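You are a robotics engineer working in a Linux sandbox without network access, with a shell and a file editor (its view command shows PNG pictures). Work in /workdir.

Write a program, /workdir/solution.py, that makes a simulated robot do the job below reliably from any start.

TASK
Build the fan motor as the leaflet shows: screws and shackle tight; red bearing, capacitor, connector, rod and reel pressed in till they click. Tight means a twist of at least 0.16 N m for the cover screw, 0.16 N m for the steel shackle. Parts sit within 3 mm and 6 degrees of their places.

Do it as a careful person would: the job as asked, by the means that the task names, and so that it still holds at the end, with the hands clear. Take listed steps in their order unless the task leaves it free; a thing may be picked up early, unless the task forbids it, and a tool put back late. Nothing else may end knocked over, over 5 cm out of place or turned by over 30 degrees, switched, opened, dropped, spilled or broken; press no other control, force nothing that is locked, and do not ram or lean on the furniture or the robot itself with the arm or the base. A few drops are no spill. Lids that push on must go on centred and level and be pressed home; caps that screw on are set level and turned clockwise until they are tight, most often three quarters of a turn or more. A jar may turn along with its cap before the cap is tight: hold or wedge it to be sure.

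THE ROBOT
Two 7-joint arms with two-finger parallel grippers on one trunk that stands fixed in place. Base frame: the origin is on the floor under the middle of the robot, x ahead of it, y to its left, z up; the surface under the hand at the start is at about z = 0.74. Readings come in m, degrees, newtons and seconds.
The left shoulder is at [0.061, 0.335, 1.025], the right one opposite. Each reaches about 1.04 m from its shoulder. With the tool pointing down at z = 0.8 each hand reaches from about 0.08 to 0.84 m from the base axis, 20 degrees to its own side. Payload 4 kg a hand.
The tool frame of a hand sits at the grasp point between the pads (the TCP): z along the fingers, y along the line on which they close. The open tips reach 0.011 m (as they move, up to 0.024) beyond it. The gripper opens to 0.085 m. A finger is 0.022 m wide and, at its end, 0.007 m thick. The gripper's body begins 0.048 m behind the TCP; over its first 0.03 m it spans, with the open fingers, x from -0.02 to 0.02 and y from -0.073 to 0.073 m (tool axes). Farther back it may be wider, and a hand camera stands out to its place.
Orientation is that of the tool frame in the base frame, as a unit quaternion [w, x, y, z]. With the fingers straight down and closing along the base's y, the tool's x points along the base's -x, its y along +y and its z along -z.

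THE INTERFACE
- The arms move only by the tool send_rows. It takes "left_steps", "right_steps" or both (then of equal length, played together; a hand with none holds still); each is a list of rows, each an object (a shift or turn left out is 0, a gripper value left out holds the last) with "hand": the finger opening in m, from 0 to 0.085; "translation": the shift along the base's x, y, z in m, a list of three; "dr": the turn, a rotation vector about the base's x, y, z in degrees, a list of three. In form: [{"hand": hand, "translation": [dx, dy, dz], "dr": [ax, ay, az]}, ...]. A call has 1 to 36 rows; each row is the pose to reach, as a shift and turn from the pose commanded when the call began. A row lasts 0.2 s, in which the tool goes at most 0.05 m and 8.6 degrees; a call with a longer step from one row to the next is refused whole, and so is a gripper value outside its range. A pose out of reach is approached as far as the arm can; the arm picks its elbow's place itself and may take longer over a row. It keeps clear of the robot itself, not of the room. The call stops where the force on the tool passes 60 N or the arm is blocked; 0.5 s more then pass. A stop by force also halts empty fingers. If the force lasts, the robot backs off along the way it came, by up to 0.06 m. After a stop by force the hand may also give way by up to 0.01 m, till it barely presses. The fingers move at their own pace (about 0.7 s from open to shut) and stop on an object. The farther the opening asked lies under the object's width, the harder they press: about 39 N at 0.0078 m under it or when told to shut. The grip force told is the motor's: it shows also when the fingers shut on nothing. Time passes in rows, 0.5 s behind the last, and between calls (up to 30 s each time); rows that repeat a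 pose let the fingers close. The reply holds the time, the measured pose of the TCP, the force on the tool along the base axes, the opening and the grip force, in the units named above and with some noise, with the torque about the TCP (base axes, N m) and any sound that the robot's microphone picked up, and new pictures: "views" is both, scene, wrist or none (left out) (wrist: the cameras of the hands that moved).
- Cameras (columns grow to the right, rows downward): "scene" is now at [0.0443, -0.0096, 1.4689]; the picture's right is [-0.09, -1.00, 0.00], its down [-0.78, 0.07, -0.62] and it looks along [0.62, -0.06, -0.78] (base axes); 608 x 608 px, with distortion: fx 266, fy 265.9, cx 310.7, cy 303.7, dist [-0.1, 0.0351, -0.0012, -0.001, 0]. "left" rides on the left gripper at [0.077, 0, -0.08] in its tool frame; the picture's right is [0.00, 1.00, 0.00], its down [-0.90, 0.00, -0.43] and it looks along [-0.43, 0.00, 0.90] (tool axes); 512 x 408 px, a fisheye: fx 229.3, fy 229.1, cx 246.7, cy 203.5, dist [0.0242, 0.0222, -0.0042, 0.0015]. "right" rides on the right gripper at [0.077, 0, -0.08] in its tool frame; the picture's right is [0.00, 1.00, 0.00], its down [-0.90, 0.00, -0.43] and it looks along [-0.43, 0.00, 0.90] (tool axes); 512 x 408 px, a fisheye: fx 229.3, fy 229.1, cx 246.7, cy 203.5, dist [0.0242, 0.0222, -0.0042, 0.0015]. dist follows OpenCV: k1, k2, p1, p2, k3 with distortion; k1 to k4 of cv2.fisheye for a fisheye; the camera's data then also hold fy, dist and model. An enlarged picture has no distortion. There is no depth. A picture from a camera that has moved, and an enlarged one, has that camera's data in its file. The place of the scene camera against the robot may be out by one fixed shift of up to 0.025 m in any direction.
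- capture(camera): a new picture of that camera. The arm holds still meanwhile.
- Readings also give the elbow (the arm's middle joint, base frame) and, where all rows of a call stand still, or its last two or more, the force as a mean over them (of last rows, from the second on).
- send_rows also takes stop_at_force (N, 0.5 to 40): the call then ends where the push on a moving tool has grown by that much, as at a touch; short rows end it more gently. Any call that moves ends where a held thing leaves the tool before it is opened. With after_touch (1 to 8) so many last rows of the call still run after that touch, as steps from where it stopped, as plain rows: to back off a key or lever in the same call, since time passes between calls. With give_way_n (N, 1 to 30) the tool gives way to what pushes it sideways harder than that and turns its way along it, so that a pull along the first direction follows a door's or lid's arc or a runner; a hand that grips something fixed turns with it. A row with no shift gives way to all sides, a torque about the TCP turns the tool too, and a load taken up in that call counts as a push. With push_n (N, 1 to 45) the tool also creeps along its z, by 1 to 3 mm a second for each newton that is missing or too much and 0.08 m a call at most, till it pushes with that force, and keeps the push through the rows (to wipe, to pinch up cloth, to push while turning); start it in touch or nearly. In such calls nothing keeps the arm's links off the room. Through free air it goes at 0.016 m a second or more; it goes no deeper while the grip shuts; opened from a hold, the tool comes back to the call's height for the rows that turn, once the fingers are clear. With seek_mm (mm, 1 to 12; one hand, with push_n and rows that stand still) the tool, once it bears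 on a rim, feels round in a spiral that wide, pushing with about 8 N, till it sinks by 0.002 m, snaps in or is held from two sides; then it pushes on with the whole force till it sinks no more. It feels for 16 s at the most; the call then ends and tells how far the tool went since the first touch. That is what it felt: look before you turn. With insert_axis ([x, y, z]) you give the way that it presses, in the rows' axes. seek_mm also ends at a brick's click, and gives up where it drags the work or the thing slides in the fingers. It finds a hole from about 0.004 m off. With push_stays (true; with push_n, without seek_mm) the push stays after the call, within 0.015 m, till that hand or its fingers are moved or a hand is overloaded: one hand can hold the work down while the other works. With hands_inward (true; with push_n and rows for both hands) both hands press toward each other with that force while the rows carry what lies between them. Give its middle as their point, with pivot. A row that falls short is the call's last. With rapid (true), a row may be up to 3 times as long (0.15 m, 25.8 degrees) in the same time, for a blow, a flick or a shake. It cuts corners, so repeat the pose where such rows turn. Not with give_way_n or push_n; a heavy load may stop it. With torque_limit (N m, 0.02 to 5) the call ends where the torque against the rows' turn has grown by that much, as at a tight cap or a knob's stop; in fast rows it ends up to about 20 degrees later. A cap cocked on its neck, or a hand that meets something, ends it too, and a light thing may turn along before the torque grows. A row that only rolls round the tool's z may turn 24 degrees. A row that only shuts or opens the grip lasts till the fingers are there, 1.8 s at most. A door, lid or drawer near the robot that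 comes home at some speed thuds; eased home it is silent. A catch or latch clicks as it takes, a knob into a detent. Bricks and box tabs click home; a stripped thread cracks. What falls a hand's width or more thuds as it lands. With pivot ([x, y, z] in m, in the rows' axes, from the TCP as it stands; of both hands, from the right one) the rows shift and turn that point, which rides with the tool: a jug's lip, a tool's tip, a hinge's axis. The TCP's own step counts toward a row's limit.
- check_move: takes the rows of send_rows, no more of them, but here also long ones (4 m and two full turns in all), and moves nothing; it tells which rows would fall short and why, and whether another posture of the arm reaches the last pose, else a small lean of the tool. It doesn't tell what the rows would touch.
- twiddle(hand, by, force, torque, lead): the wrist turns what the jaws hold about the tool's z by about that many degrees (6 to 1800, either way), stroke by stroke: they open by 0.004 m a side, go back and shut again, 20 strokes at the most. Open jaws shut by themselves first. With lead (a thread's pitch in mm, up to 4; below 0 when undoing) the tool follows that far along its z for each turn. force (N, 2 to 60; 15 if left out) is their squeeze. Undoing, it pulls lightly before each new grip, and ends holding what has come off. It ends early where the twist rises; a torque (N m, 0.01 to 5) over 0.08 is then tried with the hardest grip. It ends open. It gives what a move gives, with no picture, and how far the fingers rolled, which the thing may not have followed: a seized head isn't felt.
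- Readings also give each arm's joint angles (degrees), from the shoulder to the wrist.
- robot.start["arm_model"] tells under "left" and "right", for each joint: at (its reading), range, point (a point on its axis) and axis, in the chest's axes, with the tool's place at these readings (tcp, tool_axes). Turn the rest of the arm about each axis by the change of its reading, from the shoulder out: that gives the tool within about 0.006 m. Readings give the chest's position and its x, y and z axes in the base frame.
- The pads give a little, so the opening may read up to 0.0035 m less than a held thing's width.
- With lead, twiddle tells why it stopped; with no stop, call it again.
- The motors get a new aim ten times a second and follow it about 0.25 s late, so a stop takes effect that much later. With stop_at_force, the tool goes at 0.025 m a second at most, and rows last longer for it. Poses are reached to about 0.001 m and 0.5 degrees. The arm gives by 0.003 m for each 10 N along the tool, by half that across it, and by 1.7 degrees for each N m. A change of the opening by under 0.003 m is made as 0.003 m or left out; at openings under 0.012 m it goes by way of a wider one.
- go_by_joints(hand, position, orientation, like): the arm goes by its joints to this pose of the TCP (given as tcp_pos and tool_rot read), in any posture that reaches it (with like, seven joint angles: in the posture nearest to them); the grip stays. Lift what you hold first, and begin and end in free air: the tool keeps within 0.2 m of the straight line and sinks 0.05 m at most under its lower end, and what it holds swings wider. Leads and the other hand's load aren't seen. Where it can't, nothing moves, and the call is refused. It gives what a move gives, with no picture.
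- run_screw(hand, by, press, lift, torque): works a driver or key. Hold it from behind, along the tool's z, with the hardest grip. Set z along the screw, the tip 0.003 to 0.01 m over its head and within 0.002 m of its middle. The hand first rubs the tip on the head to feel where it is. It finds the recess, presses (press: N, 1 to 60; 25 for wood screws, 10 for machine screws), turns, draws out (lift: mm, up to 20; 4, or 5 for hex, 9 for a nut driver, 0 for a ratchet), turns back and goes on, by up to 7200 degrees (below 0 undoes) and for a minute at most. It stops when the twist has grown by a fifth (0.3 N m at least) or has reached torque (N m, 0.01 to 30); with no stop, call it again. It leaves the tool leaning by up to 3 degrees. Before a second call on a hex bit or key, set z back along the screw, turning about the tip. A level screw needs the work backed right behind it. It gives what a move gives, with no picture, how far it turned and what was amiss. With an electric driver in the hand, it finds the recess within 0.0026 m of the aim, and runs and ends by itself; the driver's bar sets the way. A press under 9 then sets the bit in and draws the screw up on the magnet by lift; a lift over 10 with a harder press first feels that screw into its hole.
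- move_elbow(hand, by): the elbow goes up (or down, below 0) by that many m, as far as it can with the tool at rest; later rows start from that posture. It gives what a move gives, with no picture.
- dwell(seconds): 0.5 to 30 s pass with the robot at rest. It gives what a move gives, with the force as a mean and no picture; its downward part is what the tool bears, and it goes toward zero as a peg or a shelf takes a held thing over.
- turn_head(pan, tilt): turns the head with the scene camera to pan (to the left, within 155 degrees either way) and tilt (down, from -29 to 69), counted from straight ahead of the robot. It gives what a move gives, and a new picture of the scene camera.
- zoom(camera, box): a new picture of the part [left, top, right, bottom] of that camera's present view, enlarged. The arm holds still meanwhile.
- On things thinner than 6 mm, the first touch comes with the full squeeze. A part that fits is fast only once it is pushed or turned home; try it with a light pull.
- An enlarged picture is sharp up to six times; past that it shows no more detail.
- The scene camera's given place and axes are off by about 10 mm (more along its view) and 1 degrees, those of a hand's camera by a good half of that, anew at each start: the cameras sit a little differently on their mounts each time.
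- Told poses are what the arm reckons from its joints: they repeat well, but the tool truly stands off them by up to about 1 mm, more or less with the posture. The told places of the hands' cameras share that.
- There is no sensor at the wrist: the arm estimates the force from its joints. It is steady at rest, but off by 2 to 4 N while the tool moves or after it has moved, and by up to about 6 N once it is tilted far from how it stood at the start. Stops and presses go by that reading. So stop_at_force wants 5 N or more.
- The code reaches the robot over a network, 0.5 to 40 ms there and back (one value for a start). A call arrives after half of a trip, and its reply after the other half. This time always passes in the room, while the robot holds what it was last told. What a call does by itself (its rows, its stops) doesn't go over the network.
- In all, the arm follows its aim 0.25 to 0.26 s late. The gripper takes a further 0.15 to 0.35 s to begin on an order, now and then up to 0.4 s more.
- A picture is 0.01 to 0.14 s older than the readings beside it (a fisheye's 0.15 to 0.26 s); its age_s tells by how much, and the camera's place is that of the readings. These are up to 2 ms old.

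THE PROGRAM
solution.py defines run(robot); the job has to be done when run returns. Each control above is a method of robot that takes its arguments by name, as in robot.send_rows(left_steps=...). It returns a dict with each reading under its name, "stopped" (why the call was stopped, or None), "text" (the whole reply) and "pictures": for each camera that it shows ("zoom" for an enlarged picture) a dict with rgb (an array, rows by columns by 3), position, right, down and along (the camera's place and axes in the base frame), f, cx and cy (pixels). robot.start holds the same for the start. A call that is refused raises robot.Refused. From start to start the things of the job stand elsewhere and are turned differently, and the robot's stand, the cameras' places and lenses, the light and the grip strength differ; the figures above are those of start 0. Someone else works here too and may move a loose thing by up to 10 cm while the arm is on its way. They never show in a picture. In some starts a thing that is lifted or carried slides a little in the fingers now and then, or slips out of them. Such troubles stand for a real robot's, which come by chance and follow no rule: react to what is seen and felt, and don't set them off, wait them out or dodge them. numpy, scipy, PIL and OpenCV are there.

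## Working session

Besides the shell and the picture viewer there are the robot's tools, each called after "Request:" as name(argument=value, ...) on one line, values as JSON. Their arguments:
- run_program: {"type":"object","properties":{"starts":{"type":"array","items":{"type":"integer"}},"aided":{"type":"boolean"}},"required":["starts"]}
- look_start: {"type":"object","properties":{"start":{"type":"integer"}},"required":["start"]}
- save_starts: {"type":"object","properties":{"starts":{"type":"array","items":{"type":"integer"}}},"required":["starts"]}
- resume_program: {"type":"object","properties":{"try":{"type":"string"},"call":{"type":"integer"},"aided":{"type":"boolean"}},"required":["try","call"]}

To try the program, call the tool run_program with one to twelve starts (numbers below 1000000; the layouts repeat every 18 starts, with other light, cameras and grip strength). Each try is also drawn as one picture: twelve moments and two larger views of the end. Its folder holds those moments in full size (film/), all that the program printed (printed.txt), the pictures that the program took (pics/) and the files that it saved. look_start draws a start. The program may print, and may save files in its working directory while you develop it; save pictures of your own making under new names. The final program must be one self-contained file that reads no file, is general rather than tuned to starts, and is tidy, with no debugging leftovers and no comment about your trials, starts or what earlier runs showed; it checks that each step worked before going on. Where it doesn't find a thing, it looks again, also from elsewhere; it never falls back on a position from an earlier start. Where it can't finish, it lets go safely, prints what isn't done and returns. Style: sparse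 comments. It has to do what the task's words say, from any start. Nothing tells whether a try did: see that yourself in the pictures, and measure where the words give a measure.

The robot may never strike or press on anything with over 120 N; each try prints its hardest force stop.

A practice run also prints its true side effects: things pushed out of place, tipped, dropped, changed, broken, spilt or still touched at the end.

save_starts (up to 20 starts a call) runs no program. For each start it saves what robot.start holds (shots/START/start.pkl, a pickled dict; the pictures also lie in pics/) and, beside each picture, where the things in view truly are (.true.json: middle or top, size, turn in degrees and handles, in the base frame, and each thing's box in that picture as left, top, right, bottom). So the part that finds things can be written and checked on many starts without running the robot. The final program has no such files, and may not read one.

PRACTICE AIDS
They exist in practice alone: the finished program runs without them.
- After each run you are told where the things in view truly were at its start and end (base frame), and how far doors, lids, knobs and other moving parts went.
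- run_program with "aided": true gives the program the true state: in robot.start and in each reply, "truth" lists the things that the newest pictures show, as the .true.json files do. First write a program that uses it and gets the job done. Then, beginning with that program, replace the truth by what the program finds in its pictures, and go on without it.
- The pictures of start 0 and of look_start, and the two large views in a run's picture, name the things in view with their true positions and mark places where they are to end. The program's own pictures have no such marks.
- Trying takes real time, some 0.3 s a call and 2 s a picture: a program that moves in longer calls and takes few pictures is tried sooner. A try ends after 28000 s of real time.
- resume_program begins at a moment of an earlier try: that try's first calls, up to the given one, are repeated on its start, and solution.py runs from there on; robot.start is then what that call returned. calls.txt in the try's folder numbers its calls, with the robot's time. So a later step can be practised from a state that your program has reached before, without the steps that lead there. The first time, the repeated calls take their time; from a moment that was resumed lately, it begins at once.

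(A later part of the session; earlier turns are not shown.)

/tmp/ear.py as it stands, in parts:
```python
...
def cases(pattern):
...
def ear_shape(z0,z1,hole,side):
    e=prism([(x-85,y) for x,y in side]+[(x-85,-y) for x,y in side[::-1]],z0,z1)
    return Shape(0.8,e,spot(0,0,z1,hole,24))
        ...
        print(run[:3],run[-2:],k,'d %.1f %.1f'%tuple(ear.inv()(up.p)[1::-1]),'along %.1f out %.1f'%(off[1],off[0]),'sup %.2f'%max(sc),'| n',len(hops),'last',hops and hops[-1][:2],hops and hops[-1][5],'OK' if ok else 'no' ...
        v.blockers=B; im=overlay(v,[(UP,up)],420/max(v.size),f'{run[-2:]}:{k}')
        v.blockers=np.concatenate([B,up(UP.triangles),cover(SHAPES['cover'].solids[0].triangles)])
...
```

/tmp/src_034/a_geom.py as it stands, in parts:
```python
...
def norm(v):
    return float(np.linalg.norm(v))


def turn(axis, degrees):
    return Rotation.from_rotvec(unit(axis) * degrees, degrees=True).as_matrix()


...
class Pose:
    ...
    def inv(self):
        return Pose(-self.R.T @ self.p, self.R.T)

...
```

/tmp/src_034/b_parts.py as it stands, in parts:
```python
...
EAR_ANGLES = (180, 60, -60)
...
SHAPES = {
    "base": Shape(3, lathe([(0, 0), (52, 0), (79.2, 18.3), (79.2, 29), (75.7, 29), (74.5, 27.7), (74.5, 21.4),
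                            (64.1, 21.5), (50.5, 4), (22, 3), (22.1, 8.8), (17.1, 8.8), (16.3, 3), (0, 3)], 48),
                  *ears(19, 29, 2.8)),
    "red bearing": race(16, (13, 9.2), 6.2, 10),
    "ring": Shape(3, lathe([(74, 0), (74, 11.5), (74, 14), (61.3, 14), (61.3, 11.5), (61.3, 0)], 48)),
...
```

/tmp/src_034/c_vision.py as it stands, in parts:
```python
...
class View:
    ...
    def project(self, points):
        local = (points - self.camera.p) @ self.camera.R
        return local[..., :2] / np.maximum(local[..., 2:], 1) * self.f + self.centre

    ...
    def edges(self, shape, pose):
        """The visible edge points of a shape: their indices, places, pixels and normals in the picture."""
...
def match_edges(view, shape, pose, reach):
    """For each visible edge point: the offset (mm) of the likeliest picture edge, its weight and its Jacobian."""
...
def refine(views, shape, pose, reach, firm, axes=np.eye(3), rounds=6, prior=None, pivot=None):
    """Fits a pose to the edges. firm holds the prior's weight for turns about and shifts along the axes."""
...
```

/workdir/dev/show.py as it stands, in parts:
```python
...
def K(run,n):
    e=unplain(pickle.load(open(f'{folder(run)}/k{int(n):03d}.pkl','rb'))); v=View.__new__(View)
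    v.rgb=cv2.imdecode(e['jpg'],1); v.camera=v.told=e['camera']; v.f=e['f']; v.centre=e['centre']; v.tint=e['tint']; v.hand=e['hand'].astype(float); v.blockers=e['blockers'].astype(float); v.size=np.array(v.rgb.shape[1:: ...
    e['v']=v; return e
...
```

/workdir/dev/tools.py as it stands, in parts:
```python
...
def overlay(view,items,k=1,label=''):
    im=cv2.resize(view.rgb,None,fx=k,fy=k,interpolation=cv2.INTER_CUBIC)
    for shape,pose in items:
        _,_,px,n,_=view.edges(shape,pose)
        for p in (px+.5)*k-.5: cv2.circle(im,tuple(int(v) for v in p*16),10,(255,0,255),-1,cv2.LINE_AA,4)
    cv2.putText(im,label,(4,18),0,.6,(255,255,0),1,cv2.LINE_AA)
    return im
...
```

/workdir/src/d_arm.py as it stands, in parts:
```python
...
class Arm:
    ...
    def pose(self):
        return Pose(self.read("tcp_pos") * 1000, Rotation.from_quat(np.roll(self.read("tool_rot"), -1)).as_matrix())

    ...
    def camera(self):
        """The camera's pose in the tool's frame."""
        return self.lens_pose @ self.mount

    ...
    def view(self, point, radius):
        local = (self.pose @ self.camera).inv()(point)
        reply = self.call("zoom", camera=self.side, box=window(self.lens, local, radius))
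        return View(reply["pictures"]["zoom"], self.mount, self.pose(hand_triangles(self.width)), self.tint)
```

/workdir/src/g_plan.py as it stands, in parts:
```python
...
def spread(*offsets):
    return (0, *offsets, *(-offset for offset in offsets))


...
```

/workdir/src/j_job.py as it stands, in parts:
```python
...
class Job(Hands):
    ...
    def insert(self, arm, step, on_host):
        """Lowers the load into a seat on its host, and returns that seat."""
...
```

```bash
cd /workdir; cat > /tmp/ear3.py <<'E'
sys_path=__import__('sys').path; sys_path.insert(0,'/tmp')
from ear import *
import time
side=[(77.5, -11.7), (91, -9.45), (92.6, -8.7), (93.6, -7.4), (93.9, -6)]
LO=ear_shape(-12,0,2.8,side)
def fit_lower(view,up):
    def merit(pose):
        _, offsets, weights, _, _ = match_edges(view, LO, pose, 0.3)
        return weights @ np.exp(-(offsets / 0.3) ** 2) - 0.3 * view.edges(LO, pose)[4].sum() - 0.5*norm(pose.p-up.p)
    fits=[refine([view],LO,up@Pose((b,a,0)),1.2,(1e3,1e3,1,0.02,0.02,100),rounds=4) for a in spread(2,4,6,8) for b in spread(2.2)]
    lo=max(fits,key=merit); return lo,merit(lo)
ims=[]
for run,k,hops in cases(sys.argv[1]):
    e=K(run,k); v=e['v']; cover=e['items'][0][1]
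    ear=min([cover@Pose(85*turn(Z,a)@X,turn(Z,a)) for a in EAR_ANGLES],key=lambda q:norm(v.project(q.p)-v.size/2))
    B=v.blockers; B=B[B[...,2].min(1)>cover.p[2]+11]
    fat=ear((LO.triangles+12*Z)*(1.07,1.06,0.4)-0.4*Z)
    v.blockers=np.concatenate([B,fat,cover(SHAPES['cover'].solids[0].triangles)])
    t=time.time(); lo,m=fit_lower(v,ear); off=ear.inv()(lo.p)
    ok=hops and hops[-1][5]<min(hops[-1][6],2.3)
    inside=(v.camera.p-ear.p)@ear.R[:,0]<0
    if len(hops)<19 or '041' not in run or k%3==0: print(run[:3],run[-2:],k,'in' if inside else '  ','al %.1f out %.1f'%(off[1],off[0]),'m %.0f'%m,'| n',len(hops),hops and hops[-1][:2],hops and hops[-1][5],'OK' if ok else 'no')
    im=overlay(v,[(LO,lo)],420/max(v.size),f'{run[-2:]}:{k}'); ims.append((run[-2:],k,im))
print(time.time()-t)
pickle.dump(ims,open(sys.argv[2],'wb'))
E
export OMP_NUM_THREADS=1; (python3 /tmp/ear3.py '041_start*' /tmp/e1.pkl > /tmp/g1.txt & python3 /tmp/ear3.py '034_start*' /tmp/e2.pkl > /tmp/g2.txt; wait); paste <(cut -c5- /tmp/g1.txt) <(cut -c5- /tmp/g2.txt) | sed 's/-0\.0/0.0/g; s/, /,/g'
```

```text
72 110    al 1.6 out 0.0 m 19 | n 3 [0.9,0.0] 0.8 OK	54 87    al 0.5 out -1.4 m 23 | n 20 [1.8,0.0] 2.4 no
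72 127    al -1.0 out -1.1 m 21 | n 5 [0.0,-0.8] 1.0 OK	54 91    al -1.4 out -1.4 m 25 | n 5 [0.0,-0.8] -0.1 OK
72 185    al -1.1 out 0.3 m 22 | n 2 [0.0,0.0] 0.0 OK	54 108    al -0.8 out -0.1 m 23 | n 1 [0.0,0.0] 0.1 OK
73 85 in al 0.0 out 0.0 m 0 | n 1 [0.0,0.0] 0.1 OK	55 130 in al 0.0 out 0.0 m 0 | n 5 [0.0,0.8] 0.0 OK
73 102    al -0.5 out 0.1 m 27 | n 1 [0.0,0.0] 0.0 OK	55 147    al -1.0 out -0.4 m 23 | n 3 [-0.9,0.0] 0.1 OK
73 118    al -1.4 out -0.1 m 24 | n 1 [0.0,0.0] 0.7 OK	55 164    al -0.9 out -0.4 m 22 | n 7 [0.0,-0.8] -0.1 OK
74 101    al 0.2 out 1.3 m 12 | n 1 [0.0,0.0] 0.0 OK	56 135    al -1.6 out 0.6 m 19 | n 5 [0.0,-0.8] 0.2 OK
74 126    al 5.6 out 1.2 m 31 | n 20 [-1.8,0.0] 2.8 no	56 157    al -1.1 out -0.6 m 21 | n 5 [0.0,-0.8] 1.1 OK
74 135 in al 0.0 out 0.0 m 0 | n 20 [-1.8,0.0] 2.9 no	58 101    al -0.8 out -0.4 m 24 | n 1 [0.0,0.0] 0.3 OK
74 156 in al 5.0 out 2.0 m 4 | n 20 [-1.8,0.0] 2.7 no	58 165    al 0.7 out 0.9 m 20 | n 1 [0.0,0.0] 0.9 OK
74 169 in al 5.4 out 1.8 m 3 | n 2 [0.0,0.0] 6.7 no	58 217    al 0.7 out -1.4 m 23 | n 2 [0.0,0.0] 6.5 no
74 177 in al 5.6 out 1.5 m 4 | n 20 [-1.8,0.0] 3.1 no	58 221    al 0.6 out -0.4 m 15 | n 1 [0.0,0.0] 0.9 OK
74 186 in al 4.0 out -2.7 m 3 | n 20 [-1.8,0.0] 2.9 no	59 93 in al 0.0 out 0.0 m 0 | n 1 [0.0,0.0] 0.1 OK
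74 201 in al 5.1 out -2.3 m 3 | n 20 [-1.8,0.0] 2.6 no	59 110    al -0.7 out 1.1 m 27 | n 1 [0.0,0.0] -0.4 OK
74 223 in al 5.1 out 0.2 m 2 | n 2 [0.0,0.0] 13.8 no	59 127    al -1.6 out -0.6 m 24 | n 2 [0.0,0.0] -0.2 OK
74 240    al 0.2 out 0.1 m 24 | n 1 [0.0,0.0] -0.2 OK	61 81 in al 0.0 out 0.0 m 0 | n 7 [0.0,0.8] 0.3 OK
74 257    al 1.8 out 0.2 m 26 | n 2 [0.0,0.0] 2.4 no	61 91    al 1.5 out 0.0 m 14 | n 9 [0.9,0.0] 0.3 OK
75 80 in al 0.0 out 0.0 m 0 | n 1 [0.0,0.0] 0.2 OK	61 148    al -0.8 out -0.9 m 23 | n 14 [-0.9,-0.8] -0.4 OK
75 97    al 0.0 out -0.2 m 21 | n 2 [0.0,0.0] 6.3 no	62 81 in al 0.0 out 0.0 m 0 | n 1 [0.0,0.0] -0.1 OK
75 101    al 0.1 out -0.2 m 14 | n 1 [0.0,0.0] 2.0 OK	62 91    al 0.1 out 1.0 m 5 | n 3 [-0.9,0.0] 0.0 OK
75 126    al 0.6 out -0.2 m 20 | n 7 [0.0,-0.8] -0.1 OK	62 115    al -1.0 out -0.3 m 23 | n 1 [0.0,0.0] 0.6 OK
76 106    al 1.7 out -0.1 m 22 | n 7 [0.9,0.0] 0.0 OK	66 102    al 1.0 out -0.2 m 25 | n 2 [0.0,0.0] 0.9 OK
76 127    al -0.8 out -1.5 m 23 | n 1 [0.0,0.0] -0.2 OK	66 119    al -0.6 out 0.1 m 22 | n 1 [0.0,0.0] 0.2 OK
78 80    al -1.1 out -1.4 m 16 | n 1 [0.0,0.0] 3.0 no	66 142    al 0.2 out -1.0 m 21 | n 4 [-0.9,0.0] 0.0 OK
78 88    al -0.7 out -1.6 m 20 | n 12 [0.9,-0.8] 1.9 no	68 80 in al 1.5 out 0.0 m 1 | n 1 [0.0,0.0] 2.9 no
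78 123    al -5.2 out 1.4 m 10 | n 20 [1.8,0.0] 2.4 no	68 96 in al 0.0 out 0.0 m 0 | n 9 [0.9,0.8] -0.1 OK
78 144 in al -5.8 out 0.2 m 2 | n 20 [1.8,0.0] 2.5 no	68 119    al 0.9 out -1.1 m 22 | n 3 [0.9,0.0] 0.8 OK
78 160 in al -7.2 out 0.5 m 1 | n 1 [0.0,0.0] 2.8 no	68 136    al -1.4 out -0.3 m 23 | n 13 [-0.9,0.0] 0.8 OK
78 174 in al -8.5 out -1.0 m 1 | n 20 [1.8,0.0] 2.7 no	69 95 in al 1.7 out -0.1 m 1 | n 3 [0.9,0.0] 0.1 OK
80 88 in al 0.0 out 0.0 m 0 | n 1 [0.0,0.0] 2.4 no	69 113 in al 1.0 out 2.0 m 4 | n 1 [0.0,0.0] 3.0 no
80 99    al -1.1 out 0.3 m 16 | n 1 [0.0,0.0] 0.0 OK	69 136    al -0.1 out -0.2 m 24 | n 1 [0.0,0.0] -0.1 OK
80 134    al 0.3 out -0.8 m 21 | n 1 [0.0,0.0] 0.9 OK	70 174 in al 0.0 out 0.0 m 0 | n 1 [0.0,0.0] 0.2 OK
81 80 in al 0.0 out 0.0 m 0 | n 5 [0.0,0.8] 0.4 OK	70 185    al 0.3 out 0.8 m 15 | n 1 [0.0,0.0] 0.2 OK
81 91    al -0.8 out -0.4 m 16 | n 2 [0.0,0.0] 1.0 OK	70 202    al -0.6 out -0.4 m 24 | n 1 [0.0,0.0] 0.0 OK
81 107    al 1.0 out -1.4 m 23 | n 13 [0.9,-0.8] 0.9 OK	71 107    al 0.5 out 0.1 m 17 | n 1 [0.0,0.0] 0.2 OK
82 88 in al 0.0 out 0.0 m 0 | n 1 [0.0,0.0] 3.1 no	71 117 in al 0.0 out 0.0 m 0 | n 1 [0.0,0.0] 0.3 OK
82 99 in al 0.0 out 0.0 m 0 | n 1 [0.0,0.0] 0.1 OK	71 134    al -0.2 out -0.4 m 24 | n 1 [0.0,0.0] 0.0 OK
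82 116    al 1.4 out 0.0 m 27 | n 1 [0.0,0.0] -0.2 OK	327757835388184
83 80 in al 0.0 out 0.0 m 0 | n 1 [0.0,0.0] 0.3 OK	
83 91    al -0.3 out -1.0 m 17 | n 7 [0.0,-0.8] 0.1 OK	
83 108    al -1.4 out 0.6 m 31 | n 3 [-0.9,0.0] 0.1 OK	
84 106    al -0.6 out -1.5 m 20 | n 5 [0.0,-0.8] 0.5 OK	
84 123    al 1.1 out 0.9 m 22 | n 3 [0.9,0.0] 0.1 OK	
84 146    al -1.2 out 0.1 m 24 | n 1 [0.0,0.0] 2.8 no	
84 172    al -1.2 out 0.2 m 24 | n 1 [0.0,0.0] 1.9 OK	
85 88 in al 0.0 out 0.0 m 0 | n 1 [0.0,0.0] 0.2 OK	
85 99 in al 0.0 out 0.0 m 0 | n 1 [0.0,0.0] 0.3 OK	
85 116    al 0.6 out 0.2 m 25 | n 1 [0.0,0.0] 0.2 OK	
955896377563477	
```

```bash
cd /workdir; sed -n '1,42p;64,244p' src/f_find.py
```

```text
# ---------------------------------------------------------------- finding things

STANDING, ON_SIDE, ON_BACK, OVERTURNED = np.eye(3), turn(Y, 90), turn(X, 90), turn(Y, 180)

# Colours (the first one is searched for), the radii of that patch, and each resting face with its range of yaw.
Looks = namedtuple("Looks", "colours radii faces")
LOOKS = {
    "cover": Looks(("cream",), (0, 80), ((STANDING, 120),)),
    "stator": Looks(("copper", "grey"), (25, 58), ((STANDING, 1),)),
    "canopy": Looks(("brown", "dark brown"), (0, 50), ((STANDING, 1), (ON_SIDE, 360))),
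    "ring": Looks(("white", "grey"), (60, 75), ((STANDING, 1),)),
    "bracket": Looks(("white", "grey"), (0, 42), ((STANDING, 360),)),
    "rod": Looks(("dark brown", "brown", "grey"), (0, 14), ((STANDING, 1), (ON_SIDE, 360))),
    "driver": Looks(("orange", "grey"), (0, 12), ((ON_SIDE, 360),)),
    "capacitor": Looks(("yellow",), (0, 17), ((STANDING, 180), (ON_BACK, 180), (ON_SIDE, 180))),
    "connector": Looks(("green", "brass"), (0, 12), ((STANDING, 180), (ON_BACK, 180), (ON_SIDE, 180))),
    "red bearing": Looks(("red", "grey"), (8, 14), ((STANDING, 1), (ON_SIDE, 180))),
    "blue bearing": Looks(("blue", "grey"), (9, 15), ((STANDING, 1), (ON_SIDE, 180))),
    "spacer": Looks(("brass",), (6, 12), ((STANDING, 1), (ON_SIDE, 180))),
    "reel": Looks(("black", "grey"), (0, 14), ((ON_SIDE, 180),)),
    "shackle": Looks(("grey",), (0, 17), ((STANDING, 180), (ON_SIDE, 360), (ON_BACK, 360), (OVERTURNED, 180))),
    **dict.fromkeys(SCREWS, Looks(("grey",), (0, 5), ((ON_SIDE, 360), (OVERTURNED, 1)))),
}
LIKELY = 0.36
PLAIN_MATCHES = {0.6: ("red bearing", "blue bearing", "spacer", "cover"),
                 0.5: ("ring", "bracket", "canopy", "capacitor", "connector", "shackle", "reel")}
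SURE = {name: least for least, names in PLAIN_MATCHES.items() for name in names}


def grown(mask, pixels):
    return cv2.dilate(mask.astype(np.uint8), np.ones((2 * pixels + 1,) * 2, np.uint8)) > 0


def likeness(piece, name, pose):
    """How well a pose explains the edges and the colours of a picture; about 1 for a plain match."""
    outline = piece.covered(pose(SHAPES[name].triangles))
    inside, coloured = outline & (piece.votes != 0), piece.votes > 0
    near = cv2.distanceTransform((~inside).astype(np.uint8), cv2.DIST_L2, 3) < 7 * piece.scale(pose.p)
    overlap = (inside & coloured).sum() / max((inside | coloured & near).sum(), 0.7 * outline.sum(), 1)
    return (min(support([piece], SHAPES[name], pose, 0.4), 1.3) + overlap) / 2


class Finder:
    def __init__(self, bench):
        self.bench = bench

    def votes(self, view, name, colours, by_all):
        """1 where a picture has the colours, -1 where not, and 0 on other things, or only on those of like colours."""
        others = [other for other in self.bench.places if other in LOOKS and other != name or other == "base"]
        front = view.frontmost([self.bench.places[other](SHAPES[other].triangles) for other in others] + [view.hand])
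        floor, leaflet = map(view.covered, self.bench.backdrop)
        dull = view.mask("grey", "cream")
        for _ in range(int(min(12 * abs(view.scale(self.bench.board.p)), 60)) * floor.any()):
            floor = grown(floor, 1) & dull
        shown = neutral = False
        for colour in colours:
            alike = [by_all or colour in LOOKS.get(other, LOOKS["cover"]).colours for other in others]
            explained = grown(np.array(alike + [True, False])[front], 2)
            shown, neutral = shown | view.mask(colour) & ~explained & ~leaflet & ~floor, neutral | explained
        return np.where(shown, 1, neutral - 1.0).astype(np.float32)

    def sightings(self, views, name, by_all):
        """Places where the views show an unexplained patch of the thing's colour, best first."""
        (inner, outer), middle = LOOKS[name].radii, self.bench.board.p
        cell, ground, found, places = max(1, outer / 14), self.bench.relief(name), [], []
        reach = int((1.5 * outer + 4) / cell)
        r = np.hypot(*np.mgrid[-reach:reach + 1, -reach:reach + 1]) * cell
        core = (r >= inner) & (r <= outer)
        kernel = (core - 0.35 * ((r > 1.15 * outer + 2) & (r < reach * cell) | (r < 0.8 * inner))) / core.sum()
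        z = middle[2] + min(SHAPES[name].middle[2], LOOKS[name].radii[1], 35)
        for view in views:
            corners = view.on_plane([(0, 0), (0, view.size[1]), (view.size[0], 0), view.size], z)[:, :2]
            low, high = np.clip([corners.min(0), corners.max(0)], middle[:2] - (350, 590), middle[:2] + (450, 590))
            if min(high - low) < 20:
                continue
            grid = np.mgrid[low[0]:high[0]:cell, low[1]:high[1]:cell, z:z + 1].transpose(1, 2, 3, 0)[:, :, 0]
            shine = 1 + 2 * np.clip(view.tones()[..., 2], 0, 1)
            patch = shine * (self.votes(view, name, LOOKS[name].colours[:1], by_all) > 0)
            response = cv2.filter2D(view.sample(patch, grid), -1, kernel, borderType=cv2.BORDER_CONSTANT)
            peaks = (response > 0.15) & (response == cv2.dilate(response, np.ones((reach, reach), np.uint8)))
            for strength, place in zip(response[peaks], grid[peaks]):
                lower = view.on_plane(view.project(place), z - 12)
                steep = unit(view.camera.p - place)[2]
                found.append((strength * steep ** 2, lower if ground.at(lower) < middle[2] - 6 else place))
        for _, place in sorted(found, key=lambda f: -f[0]):
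            if all(norm(place - other) > 0.6 * outer + 5 for other in places):
                places.append(place)
        return places

    def rests(self, name, place, ground):
        """The poses in which a thing may lie at about a place."""
        shape, poses = SHAPES[name], []
        level, step = ground.is_level(place, shape.radius + 3), 5 if shape.radius > 100 else 12
        for face, span in LOOKS[name].faces:
            for yaw in range(0, span, step):
                if level and yaw:
                    poses.append(poses[-1].turned(turn(Z, step), poses[-1](shape.middle)))
                    continue
                tried = []
                for shift in [0 * X] if level else [0 * X, 6 * X, -6 * X, 6 * Y, -6 * Y]:
                    pose = ground.rest(shape, turn(Z, yaw) @ face, place + shift)
                    if all(angle(pose.R[2], other.R[2]) > 7 or abs(pose.p[2] - other.p[2]) > 4 for other in tried):
                        tried.append(pose)
                poses += tried
        for hole in self.holes(name, place, 12):
            poses += [Pose(hole)] + [Pose(hole + Z, turn(Z, yaw) @ turn(Y, by)) for by in (24, 42) for yaw in range(0, 360, 30)]
        return poses

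    def holes(self, name, place, reach):
        """Where the foot of a screw would be in the holes near a place."""
        holes = list(self.bench.board(STRIP_HOLES))
        if "cover" in self.bench.places:
            holes += [self.bench.places["cover"](ear.p) for ear in EARS]
        return [hole for hole in holes if name in SCREWS and norm(flat(hole - place)) < reach]

    def in_hole(self, name, pose):
        return pose.tilt < 50 and bool(self.holes(name, pose.p, 4))

    def piece(self, view, name, place, span):
        piece = view.around(place, SHAPES[name].radius + span + 4, self.bench.triangles(name))
        piece.votes = self.votes(piece, name, LOOKS[name].colours, False)
        return piece

    def best_pieces(self, views, name, place, span):
        """The best piece of picture from each of the two best standpoints."""
        radius = min(SHAPES[name].radius, 95)
        probes = place + radius * np.array([turn(Z, a) @ X * r for a in range(0, 360, 45) for r in (0.4, 1)])
        others, ranked, chosen = self.bench.triangles(name), [], []
        for view in views:
            if view.sees(probes).mean() > 0.4:
                shown = view.around(place, radius + 10, others).sees(probes).mean()
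                ranked.append((shown ** 4 * view.scale(place) * unit(view.camera.p - place)[2] ** 3, shown, view))
        for _, shown, view in sorted(ranked, key=lambda r: -r[0]):
            if not chosen or shown > 0.8 and norm(view.camera.p - chosen[0].camera.p) > 50:
                chosen.append(view)
        return [self.piece(view, name, place, span) for view in chosen[:2]]

    def fit(self, pieces, name, place, span, guesses=()):
        """The likeness and the pose of a thing within span of a place in the first piece."""
        shape, ground, first, best = SHAPES[name], self.bench.relief(name), pieces[0], (0, None)
        poses = [pose + flat(first.on_plane(first.project(place), pose(shape.middle)[2]) - pose(shape.middle))
                 for pose in self.rests(name, place, ground)]
        ranked = sweep(first, shape, poses + list(guesses), span, np.clip(shape.radius / 25, 0.4, 2))
        for _, pose in ranked[:8]:
            pose = refine([first], shape, pose, 1 + shape.radius / 25, (1e3, 1e3, 0, 0, 0, 1e3), rounds=4)
            rested = refine([first], shape, ground.rest(shape, pose.R, pose(shape.middle)), 1.5,
                            (1e3, 1e3, 0, 0, 0, 1e3), rounds=4)
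            in_hole = self.in_hole(name, pose)
            misplaced = pose.tilt / 8 if in_hole else min(norm(rested(shape.middle) - pose(shape.middle)), 10)
            for candidate, penalty in ((pose, 0.015 * misplaced), (rested, 0))[:2 - in_hole]:
                fits = [candidate] + [refine([piece], shape, candidate, 2.5, (1e3, 1e3, 1e3, 0, 0, 1e3), rounds=4)
                                      for piece in pieces[1:]]
                scores = [likeness(piece, name, fit) for piece, fit in zip(pieces, fits)]
                score = np.average(scores, weights=(2, 1)[:len(scores)]) - penalty
                best = max(best, (score, candidate), key=lambda b: b[0])
        return best

    def fit_resting(self, pieces, name, pose):
        """Fits a pose closely; on uneven ground it may tilt."""
        shape = SHAPES[name]
        resting = refine(pieces, shape, pose, 1.5, (1e3, 1e3, 0, 0, 0, 20))
        if self.bench.relief(name).is_level(pose(shape.middle), shape.radius + 3) or pose.tilt < 5 and self.in_hole(name, pose):
            return resting
        free = refine(pieces, shape, pose, 2 + shape.radius / 25, (0.02, 0.02, 0, 0, 0, 0.5), rounds=9)
        return free if support(pieces, shape, free) > 1.07 * support(pieces, shape, resting) else resting

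    def fit_seated(self, pieces, name, seat):
        """The likeness and the pose of a thing that is in a seat or stuck on the way in."""
        shape = SHAPES[name]
        turns = [np.eye(3)] + [turn(axis, by) for axis in (X, Y, Z) for by in (-6, -3, 3, 6)]
        starts = [seat.turned(R, seat(shape.middle)) + lift * Z for R in turns for lift in (0, 3, 6)]
        starts = [seat] + sorted(starts, key=lambda pose: -support(pieces, shape, pose, 1))[:3]
        tilting = 2 / shape.radius ** 1.5
        fits = [refine(pieces, shape, pose, 2, (tilting, tilting, 0.002, 0, 0, 0.1), rounds=8, prior=seat) for pose in starts]
        pose = max(fits, key=lambda pose: support(pieces, shape, pose))
        return np.mean([likeness(piece, name, pose) for piece in pieces]), pose

    def host_error(self, views, host, place, radius):
        """How far a mounted part shows off its known pose; views differ with the arm's posture."""
        known, others = self.bench.places[host], self.bench.triangles(host)
        seen = fit_level([view.around(place, radius, others) for view in views], SHAPES[host], known)
        log("  host seen", host, seen(known.inv()(place)) - place, seen.yaw - known.yaw)  #dev
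        return seen @ known.inv()

    def study(self, views, name, seat, host, least, least_seated):
        """Fits a known thing anew in close views, the first from above; False if it is not there."""
        shape, places, before = SHAPES[name], self.bench.places, self.bench.places[name]
        place, span = before(shape.middle), 7 + 0.15 * shape.radius
        others = self.bench.triangles("board")
        nearby = [view.around(place, shape.radius + 35, others) for view in views]
        places["board"] = refine(nearby, SHAPES["board"], places["board"], 4, (1e5, 1e5, 1e3, 3, 3, 1e4))
        if seat and host in ("cover", "bracket"):
            error = self.host_error(views, host, place, shape.radius + 30).inv()
            for view in views:
                view.camera, view.hand, view.blockers = error @ view.camera, error(view.hand), error(view.blockers)
        pieces = [self.piece(view, name, place, span) for view in views]
        score, pose = self.fit(pieces, name, place, span, [before])
        seated_score, seated = self.fit_seated(pieces, name, seat) if seat else (0, None)
        log("  likeness", score, seated_score)  #dev
        if score >= least:
            pose = self.fit_resting(pieces, name, pose)
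            if seat and seated_score > min(score, np.mean([likeness(piece, name, pose) for piece in pieces])) - 0.05:
                pose = seated
        elif seated_score >= least_seated:
            pose = seated
        else:
            return False
        places[name] = right_way_up(pieces, name, pose, before) if name in DOTS else pose
        return True

    def find(self, views, name, least=LIKELY, by_all=True, avoid=()):
        """Looks for a thing in the views and notes where it is."""
        self.bench.places.pop(name, None)
        span, best = 6 + 0.3 * SHAPES[name].radius, (least, None)
        places = [p for p in self.sightings(views, name, by_all) if all(norm(flat(p - q)) > span + 4 for q in avoid)]
        for place in places[:14]:
            pieces = self.best_pieces(views, name, place, span)
            best = max(best, self.fit(pieces, name, place, span) if pieces else best, key=lambda b: b[0])
            if best[0] > 0.7:
                break
        if best[1] is not None:
            self.bench.places[name] = best[1]
        return best[0]
```

```bash
cd /workdir; for s in 76 74; do echo "-- $s"; grep -E "plan screw|TROUBLE|misfit screw" runs/041_start$s/log.txt | awk '{$2="";$3=""; print}' | sed -E 's/\[ +/[/g; s/ +\]/]/g' | tr -s ' ' | grep -v misfit | cut -c1-130 | head -12; done
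```

```text
-- 76
296s TROUBLE fitting the stator the left arm stopped: stopped in row 5 (left hand): the held thing left the tool; the commanded po
471s TROUBLE fitting the cover the cover is no longer where it was
543s plan screw 1 right False 16.30 [-22.5 0.9 12.2] [-0.1 -0.2 -1.] [-0. -0. -1.] [401.9 141.3 754.7]
569s TROUBLE fitting the screw 1 the fingers did not close on the screw 1
587s plan screw 1 left False 16.30 [-22.8 3.1 12.2] [-0.2 -0.4 -0.9] [0.1 0. -1.] [504.9 -15.7 754.7]
643s plan screw 1 right True 9.00 [-15. 0. 31.3] [-0.5 0.7 -0.5] [-0.2 -0.3 -0.9] [428.1 -18.2 778.5]
728s plan screw 2 right False 4.80 [-21.9 0. 11.] [0.1 0.2 -1.] [0.1 -0.2 -1.] [401.9 141.3 754.7]
760s TROUBLE fitting the screw 2 the fingers did not close on the screw 2
769s plan screw 2 right False 9.00 [21.8 0. 8.4] [0. 0.1 -1.] [0. -0.1 -1.] [401.9 141.3 754.7]
832s plan screw 2 right True 9.00 [-16.5 0. 29.9] [-0.4 0.7 -0.6] [-0.2 0.4 -0.9] [426. -164.8 778.5]
1040s plan screw 3 left False 9.00 [-22.4 0. 9.8] [0.1 0. -1.] [-0.3 -0.6 -0.8] [512.6 -15.4 754.7]
1090s plan screw 3 left False 16.30 [-17.7 -10.4 11.3] [-0. -0. -1.] [0. -0. -1.] [502.9 -15.7 754.7]
-- 74
429s TROUBLE fitting the blue bearing the fingers did not close on the blue bearing
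566s plan screw 1 right False 9.00 [21.1 0. 15.3] [0.1 0.1 -1.] [0. 0.1 -1.] [548.4 117.4 755.4]
614s plan screw 1 left True 9.00 [-16.5 0. 29.9] [-0.3 -0.7 -0.6] [-0.2 -0.4 -0.9] [476. 132.5 778.9]
697s plan screw 2 left False 16.30 [-18.5 10.2 11.4] [-0. -0. -1.] [-0. -0. -1.] [449.9 292.3 755.4]
742s plan screw 2 right True 9.00 [-16.5 0. 29.9] [-0.3 0.8 -0.6] [-0.2 0.4 -0.9] [467. -14.3 778.9]
929s TROUBLE fitting the screw 2 the screw 2 does not go into its place
945s plan screw 2 right True 9.00 [2.9 0. 33.8] [-0.2 0.1 -1.] [-0.3 0. -1.] [346.8 61.9 778.8]
1115s TROUBLE fitting the screw 2 the screw 2 does not go into its place
1131s plan screw 2 right True 9.00 [2.9 0. 33.8] [-0.1 -0.2 -1.] [0.1 -0.2 -1.] [473. -13.5 778.8]
1301s TROUBLE fitting the screw 2 the screw 2 does not go into its place
1315s plan screw 2 right True 9.00 [2.9 0. 33.8] [-0.1 -0.2 -1.] [0.1 -0.2 -1.] [472. -12.7 778.6]
1458s TROUBLE fitting the screw 2 the screw 2 does not go into its place
```

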